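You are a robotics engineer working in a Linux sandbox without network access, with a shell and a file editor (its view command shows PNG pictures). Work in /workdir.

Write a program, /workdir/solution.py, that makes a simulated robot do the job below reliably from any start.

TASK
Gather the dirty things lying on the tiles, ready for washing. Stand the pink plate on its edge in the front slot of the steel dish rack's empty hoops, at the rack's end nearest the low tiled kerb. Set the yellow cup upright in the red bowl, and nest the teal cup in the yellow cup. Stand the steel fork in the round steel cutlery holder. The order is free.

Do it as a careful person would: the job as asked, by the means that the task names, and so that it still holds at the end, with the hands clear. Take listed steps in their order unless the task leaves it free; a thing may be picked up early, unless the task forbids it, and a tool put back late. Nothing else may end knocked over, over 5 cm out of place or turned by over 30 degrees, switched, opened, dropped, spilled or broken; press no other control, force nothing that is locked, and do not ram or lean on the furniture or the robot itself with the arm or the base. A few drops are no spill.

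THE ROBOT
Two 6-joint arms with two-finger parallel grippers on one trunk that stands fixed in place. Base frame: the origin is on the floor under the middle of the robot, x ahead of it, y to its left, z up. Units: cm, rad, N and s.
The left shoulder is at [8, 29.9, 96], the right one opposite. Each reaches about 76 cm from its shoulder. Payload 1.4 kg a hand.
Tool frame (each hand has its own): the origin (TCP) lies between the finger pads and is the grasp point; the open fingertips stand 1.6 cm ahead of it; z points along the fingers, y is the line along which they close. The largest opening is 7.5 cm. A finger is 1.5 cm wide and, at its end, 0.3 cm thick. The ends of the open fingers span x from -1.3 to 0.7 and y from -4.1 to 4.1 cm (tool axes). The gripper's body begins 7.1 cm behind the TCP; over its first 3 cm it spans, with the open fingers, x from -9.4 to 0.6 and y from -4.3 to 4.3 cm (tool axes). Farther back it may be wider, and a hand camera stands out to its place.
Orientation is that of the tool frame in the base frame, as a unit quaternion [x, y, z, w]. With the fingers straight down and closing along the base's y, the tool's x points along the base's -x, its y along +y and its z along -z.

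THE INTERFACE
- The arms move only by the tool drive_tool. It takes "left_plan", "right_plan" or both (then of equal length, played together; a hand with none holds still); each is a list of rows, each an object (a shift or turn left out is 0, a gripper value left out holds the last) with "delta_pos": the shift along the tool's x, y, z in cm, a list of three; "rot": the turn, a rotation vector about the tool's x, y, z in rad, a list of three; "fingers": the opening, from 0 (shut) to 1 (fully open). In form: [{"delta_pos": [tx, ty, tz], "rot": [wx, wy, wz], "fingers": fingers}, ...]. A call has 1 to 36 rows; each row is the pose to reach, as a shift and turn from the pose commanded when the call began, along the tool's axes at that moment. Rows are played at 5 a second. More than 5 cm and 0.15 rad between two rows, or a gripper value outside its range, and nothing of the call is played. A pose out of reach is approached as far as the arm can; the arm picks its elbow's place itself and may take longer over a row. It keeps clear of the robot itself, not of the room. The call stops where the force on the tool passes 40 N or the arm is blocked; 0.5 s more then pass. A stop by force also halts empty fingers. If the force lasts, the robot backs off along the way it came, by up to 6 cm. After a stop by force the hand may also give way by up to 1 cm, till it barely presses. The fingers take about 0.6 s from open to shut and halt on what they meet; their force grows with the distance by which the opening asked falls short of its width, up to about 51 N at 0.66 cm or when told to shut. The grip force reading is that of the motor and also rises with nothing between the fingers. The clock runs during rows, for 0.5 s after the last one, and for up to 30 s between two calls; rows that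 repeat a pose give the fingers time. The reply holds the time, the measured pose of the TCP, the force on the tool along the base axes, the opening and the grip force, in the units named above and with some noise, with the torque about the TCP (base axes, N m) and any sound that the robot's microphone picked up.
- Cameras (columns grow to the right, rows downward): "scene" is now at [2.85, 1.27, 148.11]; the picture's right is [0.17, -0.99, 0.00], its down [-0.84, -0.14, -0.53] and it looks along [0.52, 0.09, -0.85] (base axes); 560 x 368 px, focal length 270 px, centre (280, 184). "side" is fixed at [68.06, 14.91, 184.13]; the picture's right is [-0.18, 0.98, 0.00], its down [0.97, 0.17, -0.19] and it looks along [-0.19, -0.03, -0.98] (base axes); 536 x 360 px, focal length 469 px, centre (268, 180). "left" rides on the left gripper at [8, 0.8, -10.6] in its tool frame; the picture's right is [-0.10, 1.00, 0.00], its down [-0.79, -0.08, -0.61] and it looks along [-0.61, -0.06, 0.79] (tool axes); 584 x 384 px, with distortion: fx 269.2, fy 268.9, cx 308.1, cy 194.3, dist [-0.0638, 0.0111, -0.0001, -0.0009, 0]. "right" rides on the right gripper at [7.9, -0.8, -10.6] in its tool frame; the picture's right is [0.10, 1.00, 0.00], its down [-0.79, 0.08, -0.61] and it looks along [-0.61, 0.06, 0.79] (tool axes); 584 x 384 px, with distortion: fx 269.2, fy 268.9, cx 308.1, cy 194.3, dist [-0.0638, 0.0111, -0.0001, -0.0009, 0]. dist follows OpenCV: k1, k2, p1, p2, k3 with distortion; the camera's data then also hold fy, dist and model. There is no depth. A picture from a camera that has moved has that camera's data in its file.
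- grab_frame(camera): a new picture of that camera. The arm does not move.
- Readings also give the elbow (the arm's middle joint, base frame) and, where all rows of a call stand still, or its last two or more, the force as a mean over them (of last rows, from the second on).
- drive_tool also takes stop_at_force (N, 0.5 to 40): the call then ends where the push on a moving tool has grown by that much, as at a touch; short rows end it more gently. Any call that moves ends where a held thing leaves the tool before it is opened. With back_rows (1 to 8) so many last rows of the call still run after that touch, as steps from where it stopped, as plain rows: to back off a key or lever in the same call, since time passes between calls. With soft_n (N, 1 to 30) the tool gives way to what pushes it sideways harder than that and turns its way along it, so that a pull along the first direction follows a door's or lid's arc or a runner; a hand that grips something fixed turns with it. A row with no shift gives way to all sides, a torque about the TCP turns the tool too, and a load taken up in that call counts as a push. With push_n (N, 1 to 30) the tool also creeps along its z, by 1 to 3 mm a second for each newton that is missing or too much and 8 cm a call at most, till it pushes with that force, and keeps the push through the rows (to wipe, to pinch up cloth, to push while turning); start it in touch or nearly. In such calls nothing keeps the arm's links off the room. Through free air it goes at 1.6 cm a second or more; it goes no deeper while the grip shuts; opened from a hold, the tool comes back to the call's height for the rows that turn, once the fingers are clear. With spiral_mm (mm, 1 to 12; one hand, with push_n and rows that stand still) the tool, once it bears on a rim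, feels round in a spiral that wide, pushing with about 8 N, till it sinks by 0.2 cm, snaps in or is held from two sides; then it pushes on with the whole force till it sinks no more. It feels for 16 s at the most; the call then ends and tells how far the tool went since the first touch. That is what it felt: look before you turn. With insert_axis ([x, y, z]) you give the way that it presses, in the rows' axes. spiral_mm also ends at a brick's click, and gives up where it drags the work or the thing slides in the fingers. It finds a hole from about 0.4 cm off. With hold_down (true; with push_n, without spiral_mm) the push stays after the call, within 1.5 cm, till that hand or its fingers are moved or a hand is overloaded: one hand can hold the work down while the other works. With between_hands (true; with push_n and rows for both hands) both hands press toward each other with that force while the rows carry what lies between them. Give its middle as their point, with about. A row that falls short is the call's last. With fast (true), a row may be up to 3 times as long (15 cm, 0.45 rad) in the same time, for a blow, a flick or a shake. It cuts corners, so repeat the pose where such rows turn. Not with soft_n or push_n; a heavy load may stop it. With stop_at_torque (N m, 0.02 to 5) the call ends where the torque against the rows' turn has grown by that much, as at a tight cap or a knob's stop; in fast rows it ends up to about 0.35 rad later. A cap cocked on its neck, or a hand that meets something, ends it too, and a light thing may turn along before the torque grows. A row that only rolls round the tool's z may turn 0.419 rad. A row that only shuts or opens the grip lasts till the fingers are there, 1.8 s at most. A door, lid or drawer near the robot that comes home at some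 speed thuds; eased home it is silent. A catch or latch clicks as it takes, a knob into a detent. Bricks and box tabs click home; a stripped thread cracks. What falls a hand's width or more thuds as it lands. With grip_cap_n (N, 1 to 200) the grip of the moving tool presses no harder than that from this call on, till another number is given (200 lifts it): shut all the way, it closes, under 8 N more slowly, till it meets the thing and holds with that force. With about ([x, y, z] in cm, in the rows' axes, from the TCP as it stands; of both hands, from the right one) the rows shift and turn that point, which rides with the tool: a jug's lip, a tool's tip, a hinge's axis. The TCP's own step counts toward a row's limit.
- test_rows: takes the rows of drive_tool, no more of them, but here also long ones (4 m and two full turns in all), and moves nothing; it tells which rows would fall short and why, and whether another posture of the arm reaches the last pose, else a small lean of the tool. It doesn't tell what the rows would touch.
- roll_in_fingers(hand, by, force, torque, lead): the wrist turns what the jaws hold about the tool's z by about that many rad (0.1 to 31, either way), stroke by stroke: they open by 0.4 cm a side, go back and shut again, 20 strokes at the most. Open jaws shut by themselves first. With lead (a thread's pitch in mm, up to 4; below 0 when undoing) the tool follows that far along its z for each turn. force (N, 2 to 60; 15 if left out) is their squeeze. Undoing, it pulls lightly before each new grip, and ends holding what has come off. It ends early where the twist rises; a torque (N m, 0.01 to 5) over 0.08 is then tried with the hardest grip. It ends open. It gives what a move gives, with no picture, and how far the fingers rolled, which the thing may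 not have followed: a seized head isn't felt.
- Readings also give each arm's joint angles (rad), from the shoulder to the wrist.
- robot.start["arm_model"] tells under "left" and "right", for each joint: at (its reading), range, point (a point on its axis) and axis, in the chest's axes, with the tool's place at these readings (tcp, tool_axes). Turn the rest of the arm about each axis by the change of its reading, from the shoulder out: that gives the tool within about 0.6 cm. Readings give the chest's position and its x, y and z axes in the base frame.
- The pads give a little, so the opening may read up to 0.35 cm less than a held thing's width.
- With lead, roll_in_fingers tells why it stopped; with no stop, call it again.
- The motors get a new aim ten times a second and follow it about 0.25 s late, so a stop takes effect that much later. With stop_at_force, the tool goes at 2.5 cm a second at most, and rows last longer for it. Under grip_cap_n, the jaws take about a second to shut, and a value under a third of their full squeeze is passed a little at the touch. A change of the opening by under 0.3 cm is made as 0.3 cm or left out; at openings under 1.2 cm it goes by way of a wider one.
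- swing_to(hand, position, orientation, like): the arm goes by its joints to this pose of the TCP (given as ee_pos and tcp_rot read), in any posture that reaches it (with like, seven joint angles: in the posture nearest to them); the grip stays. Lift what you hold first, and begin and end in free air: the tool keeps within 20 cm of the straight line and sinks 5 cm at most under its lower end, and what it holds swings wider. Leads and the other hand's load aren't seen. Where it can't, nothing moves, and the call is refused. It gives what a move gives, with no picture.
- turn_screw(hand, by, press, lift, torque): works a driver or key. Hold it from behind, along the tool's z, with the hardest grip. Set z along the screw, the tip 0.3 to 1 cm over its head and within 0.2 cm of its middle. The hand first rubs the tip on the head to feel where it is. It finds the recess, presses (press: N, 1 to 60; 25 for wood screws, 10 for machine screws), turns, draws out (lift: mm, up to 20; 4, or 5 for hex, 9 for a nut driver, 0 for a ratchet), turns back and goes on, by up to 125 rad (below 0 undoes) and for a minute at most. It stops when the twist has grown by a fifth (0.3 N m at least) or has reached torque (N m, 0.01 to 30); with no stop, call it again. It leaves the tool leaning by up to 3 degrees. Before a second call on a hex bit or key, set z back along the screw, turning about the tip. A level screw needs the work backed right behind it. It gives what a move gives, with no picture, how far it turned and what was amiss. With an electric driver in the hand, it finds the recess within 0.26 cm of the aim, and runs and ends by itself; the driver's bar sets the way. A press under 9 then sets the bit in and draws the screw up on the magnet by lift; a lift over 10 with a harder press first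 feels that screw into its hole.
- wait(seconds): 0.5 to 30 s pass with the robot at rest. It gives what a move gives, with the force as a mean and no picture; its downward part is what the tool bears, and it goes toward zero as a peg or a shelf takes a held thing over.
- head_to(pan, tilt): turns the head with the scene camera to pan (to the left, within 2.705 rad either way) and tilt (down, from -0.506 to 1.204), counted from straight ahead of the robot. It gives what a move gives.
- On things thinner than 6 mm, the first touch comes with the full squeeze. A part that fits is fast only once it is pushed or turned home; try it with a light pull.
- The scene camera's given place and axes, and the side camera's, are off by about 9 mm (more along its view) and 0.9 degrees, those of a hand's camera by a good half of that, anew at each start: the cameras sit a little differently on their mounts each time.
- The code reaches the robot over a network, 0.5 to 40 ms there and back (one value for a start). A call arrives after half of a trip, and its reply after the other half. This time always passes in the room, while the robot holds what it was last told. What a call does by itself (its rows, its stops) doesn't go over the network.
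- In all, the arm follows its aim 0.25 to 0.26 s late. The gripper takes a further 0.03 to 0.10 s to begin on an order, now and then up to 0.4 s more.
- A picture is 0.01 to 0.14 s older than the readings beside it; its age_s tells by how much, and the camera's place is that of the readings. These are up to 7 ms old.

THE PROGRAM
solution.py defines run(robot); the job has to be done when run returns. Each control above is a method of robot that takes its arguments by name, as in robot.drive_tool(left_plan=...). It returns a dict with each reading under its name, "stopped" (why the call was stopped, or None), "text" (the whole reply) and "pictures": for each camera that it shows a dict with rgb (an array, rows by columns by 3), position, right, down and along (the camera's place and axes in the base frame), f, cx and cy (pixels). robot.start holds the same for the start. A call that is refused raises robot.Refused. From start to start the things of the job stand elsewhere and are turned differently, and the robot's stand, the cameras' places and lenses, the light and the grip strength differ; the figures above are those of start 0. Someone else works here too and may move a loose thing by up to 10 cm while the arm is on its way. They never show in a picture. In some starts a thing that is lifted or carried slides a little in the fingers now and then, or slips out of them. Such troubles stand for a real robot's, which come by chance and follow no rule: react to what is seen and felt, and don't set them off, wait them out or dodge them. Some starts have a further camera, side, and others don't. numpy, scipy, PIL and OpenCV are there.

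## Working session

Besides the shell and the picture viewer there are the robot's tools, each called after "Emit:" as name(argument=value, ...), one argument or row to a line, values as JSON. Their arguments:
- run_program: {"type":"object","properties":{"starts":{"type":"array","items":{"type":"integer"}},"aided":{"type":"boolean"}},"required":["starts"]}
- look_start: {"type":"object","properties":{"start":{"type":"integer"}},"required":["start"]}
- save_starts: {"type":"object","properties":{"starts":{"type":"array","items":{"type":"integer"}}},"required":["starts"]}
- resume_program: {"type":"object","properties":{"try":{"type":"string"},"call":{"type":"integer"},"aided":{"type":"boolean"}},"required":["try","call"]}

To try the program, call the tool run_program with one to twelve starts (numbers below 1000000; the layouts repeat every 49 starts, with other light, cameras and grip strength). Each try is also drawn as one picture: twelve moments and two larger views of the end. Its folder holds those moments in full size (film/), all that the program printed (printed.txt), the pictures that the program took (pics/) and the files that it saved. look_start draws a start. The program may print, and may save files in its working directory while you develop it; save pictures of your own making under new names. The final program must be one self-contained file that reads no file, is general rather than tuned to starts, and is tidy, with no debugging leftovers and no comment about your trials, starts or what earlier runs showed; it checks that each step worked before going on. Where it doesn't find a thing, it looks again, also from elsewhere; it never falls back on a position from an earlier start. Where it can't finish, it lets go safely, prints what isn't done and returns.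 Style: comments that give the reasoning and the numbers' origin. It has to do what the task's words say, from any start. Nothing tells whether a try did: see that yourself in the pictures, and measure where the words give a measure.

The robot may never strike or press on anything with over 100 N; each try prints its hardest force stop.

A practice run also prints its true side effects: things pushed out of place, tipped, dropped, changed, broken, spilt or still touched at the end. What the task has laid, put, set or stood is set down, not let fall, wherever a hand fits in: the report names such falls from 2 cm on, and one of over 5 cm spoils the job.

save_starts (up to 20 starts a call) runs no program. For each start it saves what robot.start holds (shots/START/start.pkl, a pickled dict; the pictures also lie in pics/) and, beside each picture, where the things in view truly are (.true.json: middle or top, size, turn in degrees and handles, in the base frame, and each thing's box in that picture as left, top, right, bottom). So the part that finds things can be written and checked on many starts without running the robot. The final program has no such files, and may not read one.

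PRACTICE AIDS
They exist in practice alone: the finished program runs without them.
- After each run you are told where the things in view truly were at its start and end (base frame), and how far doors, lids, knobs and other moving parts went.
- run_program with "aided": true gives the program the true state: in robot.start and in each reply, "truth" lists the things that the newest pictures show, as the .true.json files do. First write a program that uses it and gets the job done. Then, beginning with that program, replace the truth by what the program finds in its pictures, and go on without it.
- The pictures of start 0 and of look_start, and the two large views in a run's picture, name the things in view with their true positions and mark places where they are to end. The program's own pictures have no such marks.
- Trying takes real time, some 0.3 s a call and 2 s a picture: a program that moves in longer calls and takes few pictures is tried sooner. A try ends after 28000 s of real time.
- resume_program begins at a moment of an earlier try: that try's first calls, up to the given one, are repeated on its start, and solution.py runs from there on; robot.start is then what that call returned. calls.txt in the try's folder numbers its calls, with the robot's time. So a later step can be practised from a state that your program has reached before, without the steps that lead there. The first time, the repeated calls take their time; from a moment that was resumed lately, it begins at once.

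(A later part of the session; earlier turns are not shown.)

```bash
cd /workdir; cat src/p5_arm.py; sed -n 295,346p src/p7_steps.py
```

```text
# --------------------------------------------------------------------------------------------
# An arm: where it truly is, and how it gets elsewhere
# --------------------------------------------------------------------------------------------
# The readings are off by an offset at each joint (most at the wrist), by a shift of the arm's
# foot, by a small turn of the hand camera about the fingertips and by the shoulder's sag under
# the outstretched arm. Their usual sizes, from comparing hand pictures with readings:
ARM_ERRORS = np.r_[np.array([0.9, 0.9, 0.9, 2.7, 2.2, 2.7]) * DEG, 1.2, 1.0, 0.6, [0.3 * DEG] * 3, 0.6 * DEG]
USUAL_SAG = 1.4 * DEG
PICTURE_NOISE = np.diag([0.12] * 3 + [0.3 * DEG] * 3) ** 2     # what those errors leave unexplained
LEAST_SLACK = 0.07                             # the robot itself keeps 0.05 rad off the joints' ends


def true_joints(q, errors):
    outreach = math.sin(q[1]) + 0.6 * math.sin(q[1] + q[2] - FOREARM_KINK) - 0.9   # the shoulder's load
    return q + errors[:6] + (0, (USUAL_SAG + errors[12]) * outreach, 0, 0, 0, 0)


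class Arm:
    def __init__(self, place, name):
        self.place, self.name, self.side = place, name, 1 if name == "left" else -1
        self.errors, self.doubt = np.zeros(len(ARM_ERRORS)), np.diag(ARM_ERRORS ** 2)
        self.thing, self.held = None, None     # what the hand holds, and its pose in the tool frame
        self.shyness = 0.0                     # further distance to keep from the robot's body
        self.boxed_in = False                  # whether it found no way the last time
        view = View(place.reading["pictures"][name])
        self.stated_eye = inverse(forward(self.side, self.q)) @ view.pose
        self.eye = fit_hand_camera(view.at(self.stated_eye), self.gap)

    @property
    def q(self):
        return np.delete(self.place.reading[self.name + "_joint angles"], 2)   # the third is fixed

    @property
    def gap(self):
        return self.place.reading[self.name + "_finger_gap"]

    @property
    def gripping(self):
        """Empty fingers shut to nothing, and fingers that have come loose press with nothing."""
        return self.gap > 0.15 and self.place.reading[self.name + "_grasp_force"] > 5

    def tool(self, q=None, errors=None):
        """The tool's true pose in the room at the joint readings q."""
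        q, errors = self.q if q is None else q, self.errors if errors is None else errors
        return self.place.base @ shift(*errors[6:9]) @ forward(self.side, true_joints(q, errors))

    def posture(self, tool):
        """The joint readings at which the tool truly has this pose; None if out of reach."""
        q = backward(self.side, inverse(self.place.base @ shift(*self.errors[6:9])) @ tool)
        return None if q is None else 2 * q - true_joints(q, self.errors)

    def camera(self, q):
        """The hand camera's pose, how it changes with the errors, and its covariance."""
        def pose(errors):
            return self.tool(q, errors) @ twist(np.r_[0, 0, 0, errors[9:12]]) @ self.eye

        back = inverse(pose(self.errors))
        slope = jacobian(lambda errors: untwist(back @ pose(errors)), self.errors)
        return inverse(back), slope, slope @ self.doubt @ slope.T + PICTURE_NOISE

    def look(self):
        """Takes a hand picture. Its tile joints place it, and correct the arm's errors as well."""
        view = View(self.place.robot.grab_frame(camera=self.name)["pictures"][self.name])
        q = backward(self.side, view.pose @ inverse(self.stated_eye))
        pose, slope, prior = self.camera(self.q if q is None else q)
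        view = view.at(pose)
        # Joints are only found within 3 cm, so try several starts while the wrist is still unsure.
        variances, ways = np.linalg.eigh(prior[3:, 3:])
        spans = [(0, -1.5, 1.5) if variance > DEG ** 2 else (0,) for variance in variances]
        spread = prior[:, 3:] @ ways / np.sqrt(variances)
        fits = [register(view, prior, spread @ span) for span in itertools.product(*spans)]
        x, posterior, agreeing = max(fits, key=lambda fit: fit[2])
        if agreeing >= 4 and x @ np.linalg.solve(prior, x) < 40:
            gain = self.doubt @ slope.T @ np.linalg.inv(prior)       # a Kalman filter's update
            self.errors = self.errors + gain @ x
            self.doubt = self.doubt - gain @ (prior - posterior) @ gain.T
            view = view.at(view.pose @ twist(x))
        view.grey[hand_mask(view, view.pose @ inverse(self.eye), self.gap)] = np.nan
        return view

    def unsureness(self, q, after=None):
        """Standard deviation (cm) of the fingertips' place at q, now or after a look from a posture."""
        doubt = self.doubt
        if after is not None:
            _, slope, prior = self.camera(after)
            doubt = doubt - doubt @ slope.T @ np.linalg.solve(prior + PICTURE_NOISE, slope @ doubt)
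        slope = jacobian(lambda errors: self.tool(q, errors)[:3, 3], self.errors)
        return math.sqrt(np.trace(slope @ doubt @ slope.T))

    # ---- free space ----

    def hand(self, gap=None, loaded=True):
        """The spheres of the hand and its load, in the tool frame."""
        hand = hand_spheres(self.gap if gap is None else gap)
        if self.thing and loaded:
            return np.vstack([hand, carry_spheres(self.held, self.thing.spheres)])
        return hand

    def spheres(self, q=None, hand=None):
        """The hand's spheres and the links' spheres, in the room."""
        foot = self.place.base @ shift(*self.errors[6:9])
        *frames, tool = links(self.side, true_joints(self.q if q is None else q, self.errors))
        return (carry_spheres(foot @ tool, self.hand() if hand is None else hand),
                np.vstack([carry_spheres(foot @ f, s) for f, s in zip(frames, LINK_SPHERES)]))

    def own_room(self, q, hand):
        """How much nearer the robot lets the hand come to its body; it goes by the readings.

        It keeps 1.9 cm, of which the large spheres already hold a part.
        """
        gaps = box_gaps(carry_spheres(forward(self.side, q), hand), OWN_BOXES).min(1)
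        return (gaps - np.where(hand[:, 3] < 2, 1.9, 0.7)).min() - self.shyness

    def gaps(self, q, obstacles, gap=None, working=False):
        """The distance to each obstacle. At work the load is left out and the tips may touch the tiles."""
        boxes, cylinders, others = obstacles
        local = self.hand(gap, loaded=not working)
        hand, arm = self.spheres(q, local)
        both = np.vstack([hand, arm + (0, 0, 0, 0.7)])      # the looks place the hand better than the links
        to_boxes = box_gaps(both, boxes)
        fingers_to_tiles = to_boxes[:2 * len(FINGER_SPHERES), 0]
        fingers_to_tiles[fingers_to_tiles > -0.3] += 3 * working
        to_itself = sphere_gaps(hand, arm[:4]).min() + 2    # the arm's own shape is known better
        return np.hstack([to_boxes.min(0), cylinder_gaps(both, cylinders).min(0),
                          sphere_gaps(both, others).min(), self.own_room(q, local), to_itself])

    def clearance(self, q, obstacles, gap=None, working=False):
        return self.gaps(q, obstacles, gap, working).min()

    def may_glide(self, goal, obstacles, margin):
        """Whether a pose close by is in reach and, within the margin, no nearer to any obstacle."""
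        q = self.posture(goal)
        return slack(q) > 0.05 and np.all(self.gaps(q, obstacles) > np.minimum(self.gaps(self.q, obstacles), margin))

    def steps(self, start, end, length=3.2):
        """Postures after start up to end, turning all joints evenly; a row allows 5 cm, 0.15 rad."""
        count = 1
        while True:
            path = [start + (end - start) * k / count for k in range(count + 1)]
            poses = [forward(self.side, q) for q in path]
            worst = max(max(d / length, a / (0.035 * length))
                        for d, a in map(apart, poses, poses[1:]))
            if worst <= 1:
                return path[1:]
            count = max(count + 1, math.ceil(count * worst))

    def route(self, start, end, obstacles, gap, lead=0):
        """The shortest free way between two postures on a map of others; None if there is none.

        For lead cm from a tight start, the way need not gain any room.
        """
        ends = [(self.tool(q)[:3, 3], self.gaps(q, obstacles, gap)) for q in (start, end)]
        ends = [(point, np.minimum(gaps, max(gaps[gaps > 0].min(), 0.7))) for point, gaps in ends]

        def free(q):
            # 2.5 cm covers the soft arm's lag. Near a tighter start or end less has to do, but an
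            # obstacle's generous outline that is already entered there must be left more steeply.
            at = self.tool(q)[:3, 3]
            needed = [room - 0.2 + np.where(room < -1, 0.3, 0.15) * max(0, math.dist(at, point) - spared)
                      for (point, room), spared in zip(ends, (lead, 0))]
            return np.all(self.gaps(q, obstacles, gap) > np.minimum(2.5, np.minimum(*needed)))

        if all(map(free, self.steps(start, end))):
            return self.steps(start, end)
        line = [start + (end - start) * k for k in (0, 0.25, 0.5, 0.75, 1)]
        stops = [self.posture(shift(z=up) @ self.tool(q)) for q in line for up in (2, 4, 7, 11, 16, 22)]
        stops += [self.posture(self.tool(q) @ shift(z=-back)) for q in (start, end) for back in (3, 7)]
        stops += [self.posture(shift(*aside) @ self.tool(start)) for aside in circle(9, 0 if lead else 2, 24)]
        random = np.random.default_rng(0)
        stops += [q + random.normal(size=6) * width for q in line for width in np.linspace(0.08, 0.7, 90)]
        stops = np.array([start, end] + [q for q in stops if slack(q) > LEAST_SLACK and free(q)])
        places = np.column_stack([[self.tool(q)[:3, 3] for q in stops], 15 * stops])
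        lengths = np.linalg.norm(places[:, None] - places, axis=2) + 1
        legs = {}                              # only the legs of a shortest way get checked
        while len(legs) < 1500:
            total, before = dijkstra(lengths, indices=0, return_predecessors=True)
            if total[1] == math.inf:
                break
            path, b = [], 1
            while b:
                a = before[b]
                if (a, b) not in legs:
                    leg = self.steps(stops[a], stops[b])
                    legs[a, b] = leg if all(map(free, leg[len(leg) // 2:] + leg[:len(leg) // 2])) else None
                if legs[a, b] is None:
                    lengths[a, b] = lengths[b, a] = math.inf
                    break
                path, b = legs[a, b] + path, a
            else:
                return path
        return None

    # ---- moving ----

    def drive(self, rows, **options):
        robot = self.place.robot
        try:
            self.place.reading = robot.drive_tool(**{self.name + "_plan": rows}, **options)
        except robot.Refused as refusal:
            raise Trouble(f"a move of the {self.name} arm was refused: {refusal}") from refusal

    def play(self, path, gap=None, **options):
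        """Drives through postures. Rows count from the last command, which is near the reading."""
        while path:
            here = inverse(forward(self.side, self.q))
            rows = []
            for q in path[:36]:
                six = untwist(here @ forward(self.side, q))
                if rows and np.linalg.norm(six[3:]) > 2.8:           # a rotation vector flips at pi
                    break
                rows.append({"delta_pos": six[:3].tolist(), "rot": six[3:].tolist()})
                if gap is not None:
                    rows[-1]["fingers"] = gap / FULL_GAP
            end, path = path[len(rows) - 1], path[len(rows):]
            self.drive(rows, **options)
            if "meet the robot's body" in self.place.reading["text"] and apart(self.tool(), self.tool(end))[0] > 1:
                self.shyness += 0.4
                raise Trouble(f"the {self.name} arm is held off the robot's own body")
            if self.place.reading["stopped"]:
                raise Trouble(f"the {self.name} arm was stopped: {self.place.reading['stopped']}")
            if path:
                path = self.steps(self.q, path[0]) + path[1:]

    def fingers(self, gap, **options):
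        self.drive([{"fingers": gap / FULL_GAP}] * 2, **options)

    def travel(self, goal, gap=None):
        """Goes through free space to a posture."""
        if goal is None:
            raise Trouble(f"the {self.name} arm cannot reach")
        trip = self.q, goal, self.place.obstacles(self), max(self.gap, gap or 0)
        path = self.route(*trip)
        if path is None and self.thing:        # a load under the robot's shelf has to be drawn out level
            path = self.route(*trip, lead=9)
        self.boxed_in = path is None
        if self.boxed_in:
            raise Trouble(f"the {self.name} arm has no free way")
        self.play(path, gap)
        if apart(self.tool(), self.tool(goal))[0] > 4.5:             # sag and friction make up to 3 cm
            raise Trouble(f"the {self.name} arm has caught on something")

    def glide(self, goal, step=1.2, within=None):
        """Moves the tool straight to a pose.

        With within (cm) it goes on till the joints' friction is made up for, which is for free
        air only. Without, it is one move, and a touch presses with just 6 N for each cm too far.
        """
        for _ in range(4):
            distance, angle = apart(self.tool(), goal)
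            count = max(1, math.ceil(max(distance / step, angle / (0.04 * step))))
            path = [self.posture(pose) for pose in between(self.tool(), goal, count)]
            if any(q is None for q in path):
                raise Trouble(f"the {self.name} arm cannot reach")
            self.play(path)
            distance, angle = apart(self.tool(), goal)
            if within is None or max(distance, 8 * angle) < within:
                return

    def lower(self, goal, press=0.3):
        """Comes down to a pose in which something rests; returns how far above it that ended."""
        for _ in range(2):
            self.glide(shift(z=-press) @ goal, step=0.8)
            above = self.tool()[2, 3] - goal[2, 3]
            # The joints' friction holds back 1.6 cm at most, and shows as less than 8 N upward.
            if not 0.3 < above < 1.6 or self.place.reading[self.name + "_force"][2] > 8:
                break
        return above

    def rise(self):
        """The open fingers may begin astride the pot's rim; straight up is the sure way off it."""
        obstacles, goal = self.place.obstacles(self), shift(z=6) @ self.tool()
        if self.clearance(self.q, obstacles) < 4:
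            self.boxed_in = not self.may_glide(goal, obstacles, 2.5)
            if not self.boxed_in:
                self.glide(goal)

    def back_out(self):
        """Draws the open fingers straight back, clear of what they were around."""
        obstacles = self.place.obstacles(self, ignore=self.place.things)
        for goal in self.tool() @ shift(z=-6), self.tool() @ shift(z=-4), shift(z=5) @ self.tool():
            if self.may_glide(goal, obstacles, 0):
                self.glide(goal, within=0.8)
                return
                if later < limit and self.has_room(cup, pose):
                    rest = settled(cup, pose)
                    more = 0 if tilt < 45 else 2 + min(
                        self.taking(arm, rest, grip, obstacles[arm]) for arm in self.arms for grip in raising)
                    yield later + more + 2 * apart(pose, rest)[1] + apart(pose, cup.pose)[0] / 40, pose

    def move_cup(self, cup, puts, limit):
        """Stands a fallen or hemmed-in cup where it takes less effort than the limit, or lays it better."""
        obstacles = {arm: self.obstacles(arm, (cup,), hollow=self.dishes) for arm in self.arms}
        azimuths = np.arange(0, 360, 15) * DEG
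        kinds = [[cup_grip(a, sense, pitch * DEG, lean * DEG) for a in azimuths] for sense in (1, -1)
                 for pitch in (10, 30, 42) for lean in ((0, 18, 32, 42) if cup.pose[2, 2] > 0.95 else (0,))]
        # Slanted toward the mouth, the jaws' slide would meet the rim unless it is on the foot's side.
        kinds += [[cup_clasp(a, slant * DEG, facing) for a in azimuths] for facing in (1, -1)
                  for slant in (-55, -45, -35, -15, 0, 15, 30, 45, 60) if slant >= 0 or facing > 0]
        takes = [least((self.taking(arm, cup.pose, grip, obstacles[arm]), arm, grip, grips[0]) for grip in grips)
                 for arm in self.arms for grips in kinds]
        best = (math.inf,)
        for (effort, arm, grip, put), (later, pose) in itertools.product(
                takes, self.cup_spots(cup, puts, limit, obstacles)):
            if effort + later < best[0]:
                down = pose @ inverse(put.held)
                laying = self.laying(arm, down, obstacles[arm], grip.opening)
                best = least([best, (effort + laying + later, arm, grip, down)])
        if best[0] == math.inf:
            return False
        arm, grip, down = easiest([best], cup)
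        self.calibrate(arm, [cup.pose @ grip.hold])
        self.take_cup(arm, cup, grip)
        self.lay_down(arm, down, grip.opening)
        self.doubtful.add(cup)                 # it may roll
        return True

    def take_cup(self, arm, cup, grip):
        self.reach_for(arm, cup, grip)
        arm.glide(cup.pose @ grip.hold)
        if apart(arm.tool(), cup.pose @ grip.hold)[0] > 0.7:
            arm.glide(cup.pose @ grip.hold)
        if not self.close(arm, grip):
            raise Trouble(f"the fingers missed the {cup.name}")
        self.lift(arm, cup, grip)

    def set_cup(self, cup, container, rise):
        """Sets a cup into a container, where it comes to stand that much higher than the container."""
        seat = shift(*container.pose[:3, 3] + UP * rise)
        above = container.height + 3 - rise
        puts = []
        # A hand that slants by more than 20 degrees loses a cup below it from its camera's sight.
        pitches = (20, 10, 30) if container is self.bowl else (20, 10)
        for arm, sense, pitch in itertools.product(self.arms, (1, -1), pitches):
            obstacles = self.obstacles(arm, (cup, self.yellow), hollow=(self.bowl,))
            grips = [cup_grip(a * DEG, sense, pitch * DEG) for a in range(0, 360, 15)]
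```

```bash
cd /workdir; cat src/p6_job.py
```

```text
# --------------------------------------------------------------------------------------------
# Knowing the place: where the things are, where they belong, and from where to see them
# --------------------------------------------------------------------------------------------
WORK_MIDDLE = np.array([-35.0, -12.0, TILES])
YELLOW_SEAT, TEAL_SEAT = 76.0, 80.5            # the bowl's floor; the taper stops a cup 4.5 cm higher
UNKNOWN_THINGS = (COUNTER_EDGE, -10, -52, 24, 0, HOLDER_TOP + 0.5)   # all of them fit under this box
LOOKOUTS = [(-48, -22), (-48, 8), (-28, 5), (-30, -30), (-48, -40), (-36, -12)]   # cover the tiles


def pointing(heading, pitch, roll=0.0):
    """A tool orientation: fingers down, raised by pitch toward the heading, then rolled."""
    return turn(2, heading) @ turn(1, -pitch) @ FINGERS_DOWN @ turn(2, roll)


def in_slot(x, lean, up=0.0, spin=0.0):
    """The plate on edge, hollow side to the front and leaning that way; spin turns it in itself.

    Its rim rests at x on the two rails, 7.9 cm to each side and thus 7.2 cm below its middle.
    """
    return (shift(x, -0.3, RAIL_TOP - 0.1 + up) @ turn(1, -lean) @ shift(z=7.2)
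            @ turn(1, -math.pi / 2) @ shift(z=-3.3) @ turn(2, spin))


class Workplace:
    def __init__(self, robot):
        self.robot, self.reading = robot, robot.start
        self.base = None                       # the robot's base in the room frame
        self.plate = Round("pink plate", PLATE_RINGS, (-55, -10), 0.24, PLATE_SPHERES)
        self.bowl = Round("red bowl", BOWL_RINGS, (-10, 22), 0.45)
        self.yellow = Round("yellow cup", CUP_RINGS, (26, 65), 0.42, CUP_SPHERES)
        self.teal = Round("teal cup", CUP_RINGS, (160, 205), 0.28, CUP_SPHERES)
        self.holder = Round("cutlery holder", HOLDER_RINGS)
        self.fork = Thing("fork", FORK_POINTS, FORK_SPHERES)
        self.dishes = [self.bowl, self.teal, self.yellow, self.plate]
        self.things = [*self.dishes, self.holder, self.fork]
        self.placed = set()                    # the things last seen where they belong
        self.doubtful = set()                  # those that may have fallen over
        self.fork_may_stand = False            # from when it is let go until it is seen on the tiles
        self.searching = True                  # while so, something unseen may be anywhere
        self.last_overview = None              # the head's picture from before the last step
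        self.arms = [Arm(self, "left"), Arm(self, "right")]

    def other(self, arm):
        return self.arms[arm is self.arms[0]]

    def obstacles(self, arm, ignore=(), hollow=()):
        """Boxes, cylinders and spheres to keep clear of; the hand may reach into hollow things."""
        boxes = np.vstack([FIXED_BOXES, UNKNOWN_THINGS]) if self.searching else FIXED_BOXES
        cylinders, spheres = list(FIXED_CYLINDERS), [PAN_HANDLE, *self.other(arm).spheres()]
        for thing in self.things:
            if thing.pose is None or thing in ignore or thing is arm.thing:
                continue
            points = carry(thing.pose, thing.points)
            if thing is self.holder and self.fork_may_stand:
                cylinders.append((*thing.pose[:2, 3], 9, 94))        # the handle may lean any way
            elif thing is self.fork:
                spheres.append(carry_spheres(thing.pose, thing.spheres))
            elif thing in hollow:
                spheres.append(np.column_stack([points, np.full(len(points), 0.2)]))
            else:
                middle = (points.min(0) + points.max(0))[:2] / 2
                cylinders.append((*middle, np.linalg.norm(points[:, :2] - middle, axis=1).max(),
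                                  points[:, 2].max()))
        return boxes, np.array(cylinders), np.vstack(spheres)

    # ---- the head camera ----

    def set_base(self, view, camera):
        """Takes the stand from a head picture; the counter is level, so only its turn counts."""
        stand = camera @ inverse(view.pose)
        x, y, _ = carry(inverse(stand), WORK_MIDDLE)
        self.base = shift(*WORK_MIDDLE[:2]) @ turn(2, math.atan2(stand[1, 0], stand[0, 0])) @ shift(-x, -y)
        self.scene_correction = inverse(self.base @ view.pose) @ camera

    def find_room(self):
        view = View(self.reading["pictures"]["scene"])
        pan = self.reading["head pan, tilt"][0]
        for aside in (0, 0.5, -0.5, None):
            camera, match = locate_room(view)
            if match > 0.12:                   # 0.15 with half of the hoops hidden, 0.3 with all
                self.set_base(view, camera)
                x, y, z = carry(inverse(self.base), WORK_MIDDLE + (8, 0, 0)) - (0, 0, 148)
                self.robot.head_to(pan=math.atan2(y, x), tilt=min(1.2, math.atan2(-z, math.hypot(x, y))))
                return
            if aside is not None:
                self.robot.head_to(pan=pan + aside, tilt=0.8)
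                view = View(self.robot.grab_frame(camera="scene")["pictures"]["scene"])
        raise Trouble("the dish rack is not in sight")

    def overview(self):
        view = View(self.robot.grab_frame(camera="scene")["pictures"]["scene"])
        view = view.at(self.base @ view.pose @ self.scene_correction)
        x, _, agreeing = register(view, np.diag([0.4] * 3 + [0.4 * DEG] * 3) ** 2)
        return view.at(view.pose @ twist(x)) if agreeing >= 8 else view

    # ---- the hand cameras ----

    def park(self, arm):
        """Folds an arm that is over the tiles out to its own side, as far as the room allows."""
        hand, _ = arm.spheres()
        if hand[:, 1].max() < -44 or hand[:, 1].min() > 40:
            return
        obstacles = self.obstacles(arm)
        postures = [np.array([-yaw * DEG, lean, 1.65 - lean, 1.45, math.pi / 2, 0])
                    for yaw in range(70, -21, -10) for lean in (-0.1, -0.3)]
        for goal in sorted(postures, key=lambda q: -min(arm.clearance(q, obstacles), 5))[:3]:
            try:
                if np.abs(arm.q - goal).max() > 0.1:
                    arm.travel(goal)
                return
            except Trouble as trouble:
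                print(f"parking: {trouble}")

    def viewpoints(self, arm, target):
        """Free postures from which the hand camera sees the target past the fingers, with costs."""
        obstacles, found = self.obstacles(arm), []
        x, y, _ = target - carry(self.base, (6, 30 * arm.side, 0))
        sight = arm.eye[:3, :3] @ unit((0, -0.3, 1))         # the picture's free upper half
        for distance, pitch, swing, roll in itertools.product(
                (28, 34, 42), (-15, 0, 15, 30, 45), (0, -35, 35), (0, -70, 70)):
            pose = (shift(*target) @ pointing(math.atan2(y, x) + swing * DEG, pitch * DEG, roll * DEG)
                    @ shift(*-(arm.eye[:3, 3] + distance * sight)))
            q = arm.posture(pose)
            if slack(q) > 0.15 and arm.clearance(q, obstacles) > 4.5:
                slant = math.acos(-(pose[:3, :3] @ sight)[2])
                line = np.linspace((*target, 0), (*(pose @ arm.eye)[:3, 3], 4), 15)
                hidden = box_gaps(carry_spheres(inverse(self.base), line), OWN_BOXES).min() < 0
                found.append((distance / 10 + 3 * slant + abs(swing) / 50 + abs(roll) / 80 + 3 * hidden, q))
        return sorted(found, key=lambda f: f[0])

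    def calibrate(self, arm, poses):
        """Shows the tile joints to the hand camera until the fingertips' place in these poses is known."""
        postures = [arm.posture(pose) for pose in poses]
        for target in ((-36, -12), (-32, -6), (-40, -22), (-36, -12), (-42, -6)):
            worst = max(postures, key=arm.unsureness)
            if arm.unsureness(worst) < 0.28:
                return
            choices = self.viewpoints(arm, np.array([*target, TILES]))[:40]
            if choices:
                arm.travel(min(choices, key=lambda c: arm.unsureness(worst, after=c[1]) + c[0] / 60)[1])
                arm.look()
        if max(map(arm.unsureness, postures)) > 0.7:
            raise Trouble(f"the {arm.name} hand camera finds no tile joints")

    def look_at(self, spot, earlier=()):
        """A picture of a spot by an empty hand, 30 degrees off the earlier ones; None if none gets there."""
        target = np.array([*spot, TILES + 3])

        def cost(choice):
            cost, arm, q = choice
            sight = unit((arm.tool(q) @ arm.eye)[:3, 3] - target)
            return cost + sum(12 * max(0, sight @ unit(view.pose[:3, 3] - target) - 0.85) for view in earlier)

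        choices = [(cost + 10 * arm.boxed_in, arm, q) for arm in self.arms if arm.thing is None
                   for cost, q in self.viewpoints(arm, target)]
        for _, arm, q in sorted(choices, key=cost)[:3]:
            try:
                if self.other(arm).thing is None:
                    self.park(self.other(arm))
                self.calibrate(arm, [arm.tool(q)])
                arm.travel(q)
                return arm.look()
            except Trouble as trouble:
                print(f"looking: {trouble}")
        return None

    # ---- finding the things ----

    def goal(self, thing):
        """Where a round thing belongs, if it has such a place."""
        if thing is self.plate:
            return in_slot(-0.5, 0)
        if thing is not self.bowl and self.bowl.pose is not None:
            return shift(*self.bowl.pose[:2, 3], YELLOW_SEAT if thing is self.yellow else TEAL_SEAT)
        return None

    def in_place(self, thing, pose):
        """Whether this pose is the thing's goal. The plate may lean by 20 degrees on a hoop."""
        goal = self.goal(thing)
        if goal is None or pose is None:
            return False
        off = np.abs(carry(pose, thing.middle) - carry(goal, thing.middle))
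        tilt = math.acos(min(1, pose[:3, 2] @ goal[:3, 2]))
        return np.all(off < (2.8, 2.8, 2.2)) and tilt < (32 if thing is self.plate else 14) * DEG

    def holder_clue(self, views):
        return max((search_holder(view, self.dishes) for view in views), key=lambda fit: fit[1])

    def fork_clue(self, views):
        """Where the stained tines suggest the fork, and how strongly; views that agree add up."""
        last = FORK_RESTS[0] if self.fork.pose is None else way_up(self.fork.pose)
        best = (None, 0.0)
        for rest, likelihood in zip(FORK_RESTS, FORK_ODDS) if len(views) > 1 else [(last, 1)]:
            fits = [fit for fit in (search_fork(view, self.things[:-1], rest) for view in views) if fit[1] > 0]
            for pose, _ in sorted(fits, key=lambda fit: -fit[1]):
                support = sum(score for other, score in fits if np.all(np.less(apart(pose, other), (2, 0.15))))
                if likelihood * support > best[1]:
                    best = (pose, likelihood * support)
        return best

    def see_fork(self, views):
        """Only the edges in a hand picture tell which way up a fork lies that may have fallen."""
        pose, support = self.fork_clue(views)
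        if pose is None or len(views) == 1:
            return pose if support > FORK_CLUE and self.fork not in self.doubtful else None
        choices = [(likelihood, [fit_fork(view, pose, rest) for view in views[1:]])
                   for rest, likelihood in zip(FORK_RESTS, FORK_ODDS)]
        _, fits = max(choices, key=lambda choice: sum((choice[0] * score) ** 4 for _, score in choice[1]))
        close, score = max(fits, key=lambda fit: fit[1])
        if score > (0.33 if support > FORK_CLUE else 0.42):
            return close
        return pose if support > FORK_CLUE and len(views) > 3 else None

    def see(self, views, thing):
        """The thing's pose if the views show it clearly enough, else None."""
        if thing is self.holder:
            pose, score = self.holder_clue(views)
            return pose if score > 0.26 else None                    # it scores 0.3 or more, others 0.2
        if thing is self.fork:
            return self.see_fork(views)
        goal = self.goal(thing)
        if thing is self.yellow and self.teal in self.placed:
            return goal                        # mostly hidden, but nothing else holds the teal cup there
        # One outline fits a standing thing as well as a lying or a raised one, so one view will
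        # only do for a thing that is untouched or still where it was.
        at_goal, was_there = LOOSE if thing is self.plate else SLIDING / 2, self.in_place(thing, thing.pose)
        if thing.pose is not None and thing not in self.doubtful:
            start, spread = (goal, at_goal) if was_there else (thing.pose, SLIDING / 2)
            for view in views:
                pose, share = fit_outline([view], thing, start, spread)
                if share > 0.5 and self.in_place(thing, pose) == was_there:
                    return pose
        spots = colour_spots(views, thing)
        fits = [best_fit(views, thing, [shift(*spot, TILES) for spot in spots], SLIDING)]
        if len(views) == 1:
            return fits[0][0] if thing.pose is None and thing not in self.doubtful and fits[0][1] > 0.45 else None
        if goal is not None:
            fits.append(fit_outline(views, thing, goal, at_goal))
        if thing.pose is not None or thing in self.doubtful:
            pose, share = best_fit(views, thing, tumbled(views, thing), LOOSE)
            if pose is not None:               # with more freedom it always fits a little better
                fits += [(pose, share / 1.15), fit_outline(views, thing, settled(thing, pose), SLIDING)]
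        pose, share = max(fits, key=lambda fit: fit[1])
        return pose if share > (1.05 if thing in self.doubtful else 0.6) else None

    def hints(self, views, thing):
        """Spots where something like the thing shows, too faintly to be sure."""
        if thing is self.fork:
            pose, support = self.fork_clue(views)
            return [carry(pose, fork_points(3.0))[:2]] if support > FORK_CLUE / 2 else []
        if thing is self.holder:
            pose, score = self.holder_clue(views)
            return [pose[:2, 3]] if score > 0.18 else []
        return colour_spots(views, thing)

    def search(self, views, thing):
        """Adds hand pictures until a thing is seen: where it seems to show, where it was, all over."""
        pose = self.see(views[:1], thing)
        if pose is None and len(views) > 1:
            pose = self.see(views, thing)
        spots, looks = ([] if thing.pose is None else [thing.pose[:2, 3]]) + LOOKOUTS, 0
        while pose is None and spots:
            hints = self.hints(views, thing) if looks % 4 < 3 else []
            view, looks = self.look_at(hints[0] if hints else spots.pop(0), views), looks + 1
            if view is not None:
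                views.append(view)
                pose = self.see(views, thing)
        return pose

    def fork_stands(self, views):
        """Whether the fork was let go inside the holder, and does not lie on the tiles now.

        Steel may not show against steel; where its handle does, that outweighs a faint clue on the tiles.
        """
        fork, holder = self.fork.pose, self.holder.pose
        if fork is None or holder is None or math.dist(fork[:3, 3], (*holder[:2, 3], HOLDER_TOP - 2)) > 6:
            return False
        views += filter(None, [self.look_at(holder[:2, 3], views)])
        return self.fork_clue(views)[1] < FORK_CLUE * (1 + new_handle(self.last_overview, views[0], holder))

    def survey(self):
        """Finds all things anew: with the head, and what that leaves open with the hands."""
        self.searching = True
        for arm in self.arms:
            self.park(arm)
        views = [self.overview()]
        for thing in self.things:
            if thing is self.fork and (thing in self.placed or self.fork_stands(views)):
                self.placed.add(thing)
                continue
            thing.pose = self.search(views, thing)
            if thing.pose is None:
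                self.doubtful.add(thing)
            else:
                self.doubtful.discard(thing)
            self.placed.discard(thing)
            if thing in self.dishes and self.in_place(thing, thing.pose):
                self.placed.add(thing)
        self.fork_may_stand &= self.fork.pose is None or self.fork in self.placed
        for arm in self.arms:
            self.park(arm)
        self.searching, self.last_overview = False, views[0]
```

Emit:
run_program(
  starts=[344,347,350,353,356,360,363,366,369,372,377,382],
)

```text
start 344: the program ran to its end; ended at 231 s after 124 calls; force stops 0; side effects: none; picture: runs/049_start344/film.png
truly, at the start (base frame, cm): pink plate middle [49.1, 15.3, 76.7], turned -1.0 degrees; left front plate slot top [75.4, 11.5, 84.5], turned -86.0 degrees; yellow cup middle [49.0, -10.8, 79.0], turned -73.0 degrees; dirty bowl top [24.5, 21.1, 76.0], turned 96.0 degrees; teal cup middle [38.6, -5.5, 79.0], turned 5.0 degrees; dirty cup top [49.0, -10.8, 75.6], turned -73.0 degrees; fork middle [24.9, -14.4, 76.1], turned 134.0 degrees; spoon holder top [47.0, -23.2, 75.4], turned 1.0 degrees; steel spoon holder middle [47.0, -23.2, 80.8], turned 1.0 degrees; red bowl middle [24.5, 21.1, 78.2], turned 96.0 degrees; steel wok turner middle [53.0, -49.5, 85.1], turned -153.0 degrees; big wash pot middle [44.5, -53.9, 81.3], turned -99.0 degrees; blue scouring sponge middle [62.0, -20.8, 75.9]; small white bowl middle [77.3, -14.0, 92.6], turned 15.0 degrees; mint green pan middle [76.0, -13.5, 88.8], turned 157.0 degrees
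truly, at the end (base frame, cm): pink plate middle [76.0, 11.1, 95.3], turned 88.0 degrees; left front plate slot top [75.4, 11.5, 84.5], turned -86.0 degrees; yellow cup middle [24.1, 21.5, 80.0], turned 55.0 degrees; dirty bowl top [24.5, 21.1, 76.0], turned 96.0 degrees; teal cup middle [24.1, 21.5, 84.7], turned -25.0 degrees; dirty cup top [24.1, 21.5, 76.6], turned 55.0 degrees; fork middle [48.2, -21.8, 83.3], turned -128.0 degrees; spoon holder top [47.1, -23.2, 75.4], turned 1.0 degrees; red bowl middle [24.5, 21.1, 78.2], turned 96.0 degrees; big wash pot middle [44.5, -53.9, 81.3], turned -99.0 degrees; steel wok turner middle [53.0, -49.5, 85.1], turned -153.0 degrees
All four things are in their places.

start 347: the program ran to its end; ended at 202 s after 118 calls; force stops 0; side effects: none; picture: runs/049_start347/film.png
truly, at the start (base frame, cm): pink plate middle [53.2, 0.9, 76.7], turned 104.0 degrees; left front plate slot top [78.6, -5.4, 84.5], turned -88.0 degrees; yellow cup middle [54.7, -19.7, 79.0], turned -88.0 degrees; dirty bowl top [28.6, -7.2, 76.0], turned -95.0 degrees; teal cup middle [39.3, -22.3, 79.0], turned 7.0 degrees; dirty cup top [54.7, -19.7, 75.6], turned -88.0 degrees; fork middle [28.8, -36.6, 76.1], turned 110.0 degrees; spoon holder top [49.2, -32.0, 75.4], turned -88.0 degrees; steel spoon holder middle [49.2, -32.0, 80.8], turned -88.0 degrees; red bowl middle [28.6, -7.2, 78.2], turned -95.0 degrees
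truly, at the end (base frame, cm): pink plate middle [79.9, -5.5, 94.4], turned -29.0 degrees; left front plate slot top [78.6, -5.4, 84.5], turned -88.0 degrees; yellow cup middle [29.0, -7.3, 80.0], turned -97.0 degrees; dirty bowl top [28.6, -7.2, 76.0], turned -95.0 degrees; teal cup middle [29.0, -7.3, 84.9], turned 14.0 degrees; dirty cup top [29.0, -7.3, 76.6], turned -97.0 degrees; fork middle [50.6, -33.1, 83.3], turned 138.0 degrees; spoon holder top [49.1, -32.0, 75.4], turned -89.0 degrees; blue tap lever middle [36.6, -81.1, 120.2], turned to 0.0 degrees (shut 0.0, open 90.0); big wash pot middle [45.5, -69.8, 81.3], turned -101.0 degrees
truly, parts that move: blue tap lever turns from 0 (shut) to 90 (open) degrees: 0 at the start, 0 to 0 on the way, 0 at the end
All four things are in their places.

start 350: the program ran to its end; ended at 288 s after 143 calls; force stops 0; side effects: none; picture: runs/049_start350/film.png
truly, at the start (base frame, cm): pink plate middle [51.5, 11.7, 76.7], turned 3.0 degrees; left front plate slot top [77.9, 2.8, 84.5], turned -92.0 degrees; yellow cup middle [52.9, -9.5, 79.0], turned -92.0 degrees; dirty bowl top [27.0, 10.1, 76.0], turned 162.0 degrees; teal cup middle [42.3, -8.9, 79.0], turned 110.0 degrees; dirty cup top [52.9, -9.5, 75.6], turned -92.0 degrees; fork middle [23.3, -18.7, 76.1], turned 66.0 degrees; spoon holder top [46.5, -21.2, 75.4], turned -92.0 degrees; red bowl middle [27.0, 10.1, 78.2], turned 162.0 degrees; steel spoon holder middle [46.5, -21.2, 80.8], turned -92.0 degrees
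truly, at the end (base frame, cm): pink plate middle [79.2, 2.6, 94.4], turned -91.0 degrees; left front plate slot top [77.9, 2.8, 84.5], turned -92.0 degrees; yellow cup middle [26.9, 10.4, 80.0], turned -10.0 degrees; dirty bowl top [26.7, 9.9, 76.0], turned 160.0 degrees; teal cup middle [26.9, 10.4, 84.9], turned -156.0 degrees; dirty cup top [26.9, 10.4, 76.6], turned -10.0 degrees; fork middle [48.3, -21.1, 83.3], turned 178.0 degrees; spoon holder top [46.5, -21.2, 75.4], turned -92.0 degrees; big wash pot middle [39.7, -58.6, 81.3], turned -105.0 degrees; steel wok turner middle [48.7, -55.1, 85.1], turned -160.0 degrees
truly, parts that move: blue tap lever turns from 0 (shut) to 90 (open) degrees: 0 at the start, 0 to 0 on the way, 0 at the end
All four things are in their places.

start 353: the program ran to its end; ended at 298 s after 156 calls; force stops 0; side effects: none; picture: runs/049_start353/film.png
truly, at the start (base frame, cm): pink plate middle [52.2, 35.1, 76.7], turned 42.0 degrees; left front plate slot top [75.1, 49.8, 84.5], turned -46.0 degrees; yellow cup middle [63.6, 19.1, 79.0], turned -31.0 degrees; dirty bowl top [28.0, 23.0, 76.0], turned 132.0 degrees; teal cup middle [54.1, 11.8, 79.0], turned -121.0 degrees; dirty cup top [63.6, 19.1, 75.6], turned -31.0 degrees; fork middle [42.6, 7.0, 76.1], turned -45.0 degrees; spoon holder top [70.6, 10.4, 75.4], turned -46.0 degrees; red bowl middle [28.0, 23.0, 78.2], turned 132.0 degrees
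truly, at the end (base frame, cm): pink plate middle [76.1, 50.5, 94.4], turned -34.0 degrees; left front plate slot top [75.1, 49.8, 84.5], turned -46.0 degrees; yellow cup middle [28.0, 22.8, 80.0], turned -118.0 degrees; dirty bowl top [28.0, 23.0, 76.0], turned 132.0 degrees; teal cup middle [28.0, 22.8, 84.8], turned 120.0 degrees; dirty cup top [28.0, 22.8, 76.6], turned -118.0 degrees; fork middle [72.3, 9.9, 83.3], turned 162.0 degrees; spoon holder top [70.6, 10.5, 75.4], turned -46.0 degrees; red bowl middle [28.0, 23.0, 78.2], turned 132.0 degrees
All four things are in their places.

start 356: the program ran to its end; ended at 274 s after 139 calls; force stops 0; side effects: blue bowl was pushed out of place; green bowl was pushed out of place; pink cup was pushed out of place; orange plate was pushed out of place; picture: runs/049_start356/film.png
truly, at the start (base frame, cm): pink plate middle [49.6, 22.7, 76.7], turned 36.0 degrees; left front plate slot top [76.1, 34.3, 84.5], turned -52.0 degrees; yellow cup middle [65.0, 8.7, 79.0], turned -52.0 degrees; dirty bowl top [32.0, 8.5, 76.0], turned -38.0 degrees; teal cup middle [52.1, -2.5, 79.0], turned -35.0 degrees; dirty cup top [65.0, 8.7, 75.6], turned -52.0 degrees; fork middle [51.1, -13.6, 76.1], turned -54.0 degrees; spoon holder top [72.9, -11.6, 75.4], turned -163.0 degrees; red bowl middle [32.0, 8.5, 78.2], turned -38.0 degrees; steel spoon holder middle [72.9, -11.6, 80.8], turned -163.0 degrees; flat grinding stone middle [78.3, 39.1, 76.5], turned -52.0 degrees
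truly, at the end (base frame, cm): pink plate middle [77.0, 34.6, 95.2], turned -51.0 degrees; left front plate slot top [76.1, 34.3, 84.5], turned -52.0 degrees; yellow cup middle [31.4, 8.7, 80.0], turned 154.0 degrees; dirty bowl top [32.0, 8.5, 76.0], turned -38.0 degrees; teal cup middle [31.4, 8.7, 84.5], turned -1.0 degrees; dirty cup top [31.4, 8.7, 76.6], turned 154.0 degrees; fork middle [74.5, -10.9, 83.3], turned -167.0 degrees; spoon holder top [72.8, -11.5, 75.4], turned -162.0 degrees; red bowl middle [32.0, 8.5, 78.2], turned -38.0 degrees
truly, parts that move: blue tap lever turns from 0 (shut) to 90 (open) degrees: 0 at the start, 0 to 0 on the way, 0 at the end
All four things are in their places.

start 360: the program ran to its end; ended at 315 s after 159 calls; force stops 0; side effects: none; picture: runs/049_start360/film.png
truly, at the start (base frame, cm): pink plate middle [45.5, 28.6, 76.7], turned -46.0 degrees; left front plate slot top [71.6, 44.0, 84.5], turned -46.0 degrees; yellow cup middle [58.0, 15.6, 79.0], turned -59.0 degrees; dirty bowl top [29.8, 13.3, 76.0], turned 38.0 degrees; teal cup middle [50.4, 8.7, 79.0], turned -134.0 degrees; dirty cup top [58.0, 15.6, 75.6], turned -59.0 degrees; fork middle [55.1, -12.3, 76.1], turned -75.0 degrees; spoon holder top [71.3, 1.8, 75.4], turned 138.0 degrees; plaster chip middle [28.6, 81.8, 75.1], turned 24.0 degrees
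truly, at the end (base frame, cm): pink plate middle [72.2, 44.0, 95.1], turned -53.0 degrees; left front plate slot top [71.6, 44.1, 84.5], turned -46.0 degrees; yellow cup middle [29.9, 13.2, 80.0], turned -160.0 degrees; dirty bowl top [29.8, 13.3, 76.0], turned 38.0 degrees; teal cup middle [29.9, 13.2, 84.5], turned -134.0 degrees; dirty cup top [29.9, 13.2, 76.6], turned -160.0 degrees; fork middle [73.2, 1.4, 83.3], turned 158.0 degrees; spoon holder top [71.4, 1.8, 75.4], turned 138.0 degrees
fork: the right arm cannot reach
All four things are in their places.

start 363: the program ran to its end; ended at 353 s after 181 calls; force stops 0; side effects: none; picture: runs/049_start363/film.png
truly, at the start (base frame, cm): pink plate middle [55.8, 20.2, 76.7], turned 96.0 degrees; left front plate slot top [81.7, 18.0, 84.5], turned -84.0 degrees; yellow cup middle [58.7, 2.2, 79.0], turned -84.0 degrees; dirty bowl top [31.2, 6.0, 76.0], turned 7.0 degrees; teal cup middle [46.1, -0.4, 79.0], turned 20.0 degrees; dirty cup top [58.7, 2.2, 75.6], turned -84.0 degrees; fork middle [36.3, -21.5, 76.1], turned -44.0 degrees; spoon holder top [54.0, -10.4, 75.4], turned -84.0 degrees; big wash pot middle [52.8, -48.3, 81.3], turned -97.0 degrees; steel wok turner middle [61.2, -43.6, 85.1], turned -151.0 degrees; steel spoon holder middle [54.0, -10.4, 80.8], turned -84.0 degrees; blue scouring sponge middle [69.3, -14.7, 75.9]; red bowl middle [31.2, 6.0, 78.2], turned 7.0 degrees; blue tap lever middle [44.6, -60.2, 120.2], turned to 0.0 degrees (shut 0.0, open 90.0)
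truly, at the end (base frame, cm): pink plate middle [82.1, 17.5, 95.2], turned -91.0 degrees; left front plate slot top [81.7, 18.0, 84.5], turned -84.0 degrees; yellow cup middle [32.3, 6.1, 80.0], turned 175.0 degrees; dirty bowl top [31.2, 6.0, 76.0], turned 7.0 degrees; teal cup middle [32.3, 6.0, 85.0], turned 4.0 degrees; dirty cup top [32.3, 6.1, 76.6], turned 175.0 degrees; fork middle [55.6, -11.3, 83.3], turned 141.0 degrees; spoon holder top [54.1, -10.3, 75.4], turned -83.0 degrees; big wash pot middle [52.8, -48.3, 81.3], turned -97.0 degrees; steel wok turner middle [61.2, -43.6, 85.1], turned -151.0 degrees; steel spoon holder middle [54.1, -10.3, 80.8], turned -83.0 degrees
truly, parts that move: blue tap lever turns from 0 (shut) to 90 (open) degrees: 0 at the start, 0 to 0 on the way, 0 at the end
fork: the fingers missed the fork
fork: the left arm was stopped: stopped in row 5 (left hand): the held thing left the tool; the commanded pose is now the measured one
All four things are in their places.

start 366: the program ran to its end; ended at 177 s after 98 calls; force stops 0; side effects: none; picture: runs/049_start366/film.png
truly, at the start (base frame, cm): pink plate middle [49.3, 25.8, 76.7], turned -87.0 degrees; left front plate slot top [78.2, 21.1, 84.5], turned -86.0 degrees; yellow cup middle [54.7, 6.2, 79.0], turned -86.0 degrees; dirty bowl top [25.8, 27.7, 76.0], turned 101.0 degrees; teal cup middle [44.8, 3.4, 79.0], turned 156.0 degrees; dirty cup top [54.7, 6.2, 75.6], turned -86.0 degrees; fork middle [26.7, -1.2, 76.1], turned 90.0 degrees; spoon holder top [50.6, -10.8, 75.4], turned -99.0 degrees; steel wok turner middle [55.6, -39.7, 85.1], turned -153.0 degrees; big wash pot middle [47.0, -44.1, 81.3], turned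 -99.0 degrees; steel spoon holder middle [50.6, -10.8, 80.8], turned -99.0 degrees; red bowl middle [25.8, 27.7, 78.2], turned 101.0 degrees; blue scouring sponge middle [64.6, -11.1, 75.9]
truly, at the end (base frame, cm): pink plate middle [79.5, 21.1, 94.4], turned 71.0 degrees; left front plate slot top [78.2, 21.1, 84.5], turned -86.0 degrees; yellow cup middle [26.0, 27.5, 80.0], turned -168.0 degrees; dirty bowl top [25.8, 27.7, 76.0], turned 101.0 degrees; teal cup middle [26.0, 27.5, 84.9], turned -108.0 degrees; dirty cup top [26.0, 27.5, 76.6], turned -168.0 degrees; fork middle [51.8, -11.4, 83.3], turned 145.0 degrees; spoon holder top [50.4, -10.3, 75.4], turned -96.0 degrees; red bowl middle [25.8, 27.7, 78.2], turned 101.0 degrees; big wash pot middle [47.0, -44.1, 81.3], turned -99.0 degrees
All four things are in their places.

start 369: the program ran to its end; ended at 241 s after 131 calls; force stops 0; side effects: none; picture: runs/049_start369/film.png
truly, at the start (base frame, cm): pink plate middle [50.0, 16.2, 76.7], turned -89.0 degrees; left front plate slot top [81.0, 11.8, 84.5], turned -88.0 degrees; yellow cup middle [56.9, -2.4, 79.0], turned -88.0 degrees; dirty bowl top [29.2, 18.9, 76.0], turned 92.0 degrees; teal cup middle [43.4, -1.2, 79.0], turned -60.0 degrees; dirty cup top [56.9, -2.4, 75.6], turned -88.0 degrees; fork middle [36.3, -22.7, 76.1], turned 69.0 degrees; steel spoon holder middle [51.1, -16.3, 80.8], turned 20.0 degrees; steel wok turner middle [56.2, -48.2, 85.1], turned -155.0 degrees; big wash pot middle [47.5, -52.4, 81.3], turned -101.0 degrees; blue scouring sponge middle [66.2, -20.0, 75.9]; red bowl middle [29.2, 18.9, 78.2], turned 92.0 degrees
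truly, at the end (base frame, cm): pink plate middle [82.2, 11.7, 94.4], turned 84.0 degrees; left front plate slot top [81.0, 11.8, 84.5], turned -88.0 degrees; yellow cup middle [29.4, 19.5, 80.0], turned -33.0 degrees; dirty bowl top [29.2, 18.9, 76.0], turned 92.0 degrees; teal cup middle [29.4, 19.5, 84.5], turned -59.0 degrees; dirty cup top [29.4, 19.5, 76.6], turned -33.0 degrees; fork middle [53.0, -16.0, 83.3], turned -175.0 degrees; big wash pot middle [47.5, -52.4, 81.3], turned -101.0 degrees; red bowl middle [29.2, 18.9, 78.2], turned 92.0 degrees; steel wok turner middle [56.2, -48.2, 85.1], turned -155.0 degrees
All four things are in their places.

start 372: the program ran to its end; ended at 238 s after 129 calls; force stops 0; side effects: none; picture: runs/049_start372/film.png
truly, at the start (base frame, cm): pink plate middle [48.3, 28.0, 76.7], turned -141.0 degrees; left front plate slot top [72.9, 40.9, 84.5], turned -48.0 degrees; yellow cup middle [58.1, 13.0, 79.0], turned -104.0 degrees; dirty bowl top [26.5, 17.1, 76.0], turned 145.0 degrees; teal cup middle [56.5, -2.4, 79.0], turned 143.0 degrees; dirty cup top [58.1, 13.0, 75.6], turned -104.0 degrees; fork middle [49.6, -13.1, 76.1], turned -51.0 degrees; spoon holder top [66.8, 1.8, 75.4], turned -48.0 degrees; red bowl middle [26.5, 17.1, 78.2], turned 145.0 degrees; steel spoon holder middle [66.8, 1.8, 80.8], turned -48.0 degrees; plaster chip middle [31.3, 80.1, 75.1], turned 22.0 degrees
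truly, at the end (base frame, cm): pink plate middle [73.9, 41.6, 94.5], turned 142.0 degrees; left front plate slot top [72.9, 40.9, 84.5], turned -48.0 degrees; yellow cup middle [27.3, 17.2, 80.0], turned -22.0 degrees; dirty bowl top [26.5, 17.1, 76.0], turned 145.0 degrees; teal cup middle [27.3, 17.2, 84.5], turned 133.0 degrees; dirty cup top [27.3, 17.2, 76.6], turned -22.0 degrees; fork middle [68.4, 2.7, 83.3], turned -157.0 degrees; spoon holder top [66.8, 1.8, 75.4], turned -47.0 degrees; red bowl middle [26.5, 17.1, 78.2], turned 145.0 degrees
teal cup: the teal cup is not where it was
All four things are in their places.

start 377: the program ran to its end; ended at 300 s after 153 calls; force stops 0; side effects: none; picture: runs/049_start377/film.png
truly, at the start (base frame, cm): pink plate middle [53.7, -37.0, 76.7], turned 146.0 degrees; left front plate slot top [68.7, -59.9, 84.5], turned -132.0 degrees; yellow cup middle [41.7, -53.1, 79.0], turned -132.0 degrees; dirty bowl top [39.7, -16.6, 76.0], turned 62.0 degrees; teal cup middle [23.5, -50.9, 79.0], turned 147.0 degrees; dirty cup top [41.7, -53.1, 75.6], turned -132.0 degrees; fork middle [9.2, -46.7, 76.1], turned -121.0 degrees; spoon holder top [22.4, -66.5, 75.4], turned 140.0 degrees; red bowl middle [39.7, -16.6, 78.2], turned 62.0 degrees; steel spoon holder middle [22.4, -66.5, 80.8], turned 140.0 degrees
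truly, at the end (base frame, cm): pink plate middle [68.7, -60.4, 95.1], turned -139.0 degrees; left front plate slot top [68.7, -59.9, 84.5], turned -132.0 degrees; yellow cup middle [39.9, -16.5, 80.0], turned -157.0 degrees; dirty bowl top [39.7, -16.6, 76.0], turned 62.0 degrees; teal cup middle [39.9, -16.5, 84.5], turned -106.0 degrees; dirty cup top [39.9, -16.5, 76.6], turned -157.0 degrees; fork middle [23.9, -67.7, 83.3], turned 135.0 degrees; spoon holder top [22.5, -66.6, 75.4], turned 140.0 degrees; steel spoon holder middle [22.5, -66.6, 80.8], turned 140.0 degrees; steel wok turner middle [9.0, -85.2, 85.1], turned 160.0 degrees; blue scouring sponge middle [35.9, -72.2, 75.9]; big wash pot middle [-0.1, -82.1, 81.3], turned -145.0 degrees
truly, parts that move: blue tap lever turns from 0 (shut) to 90 (open) degrees: 0 at the start, 0 to 0 on the way, 0 at the end
All four things are in their places.

start 382: the program ran to its end; ended at 343 s after 180 calls; force stops 1, the hardest at 40 N; side effects: none; picture: runs/049_start382/film.png
truly, at the start (base frame, cm): pink plate middle [50.8, 6.3, 76.7], turned -97.0 degrees; left front plate slot top [76.1, -1.2, 84.5], turned -97.0 degrees; yellow cup middle [46.8, -13.5, 79.0], turned -99.0 degrees; dirty bowl top [28.6, 16.3, 76.0], turned 145.0 degrees; teal cup middle [36.1, -8.4, 79.0], turned -107.0 degrees; dirty cup top [46.8, -13.5, 75.6], turned -99.0 degrees; fork middle [20.5, -18.4, 76.1], turned 79.0 degrees; spoon holder top [42.3, -26.3, 75.4], turned -8.0 degrees; red bowl middle [28.6, 16.3, 78.2], turned 145.0 degrees; steel spoon holder middle [42.3, -26.3, 80.8], turned -8.0 degrees; blue scouring sponge middle [56.6, -30.2, 75.9]; steel wok turner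 middle [42.3, -56.6, 85.1], turned -164.0 degrees
truly, at the end (base frame, cm): pink plate middle [77.3, -1.6, 94.4], turned 61.0 degrees; left front plate slot top [76.1, -1.2, 84.5], turned -97.0 degrees; yellow cup middle [29.2, 16.9, 80.0], turned -8.0 degrees; dirty bowl top [28.6, 16.3, 76.0], turned 145.0 degrees; teal cup middle [29.2, 16.9, 84.5], turned -162.0 degrees; dirty cup top [29.2, 16.9, 76.6], turned -8.0 degrees; fork middle [43.9, -27.2, 83.3], turned 154.0 degrees; spoon holder top [42.4, -26.3, 75.4], turned -8.0 degrees; steel wok turner middle [42.3, -56.6, 85.1], turned -164.0 degrees; big wash pot middle [33.0, -59.3, 81.3], turned -110.0 degrees; steel spoon holder middle [42.4, -26.3, 80.8], turned -8.0 degrees; red bowl middle [28.6, 16.3, 78.2], turned 145.0 degrees; white soap tub middle [29.3, -88.5, 107.6], turned 11.0 degrees
yellow cup: the right arm is held off the robot's own body
fork: the right arm was stopped: stopped in row 5 (right hand): the held thing left the tool; the commanded pose is now the measured one
fork: the right arm was stopped: stopped in row 5 (right hand): the force on the tool passed its limit at 40 N (the readings are from after the stop); the commanded pose is now the measured one
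All four things are in their places.
```

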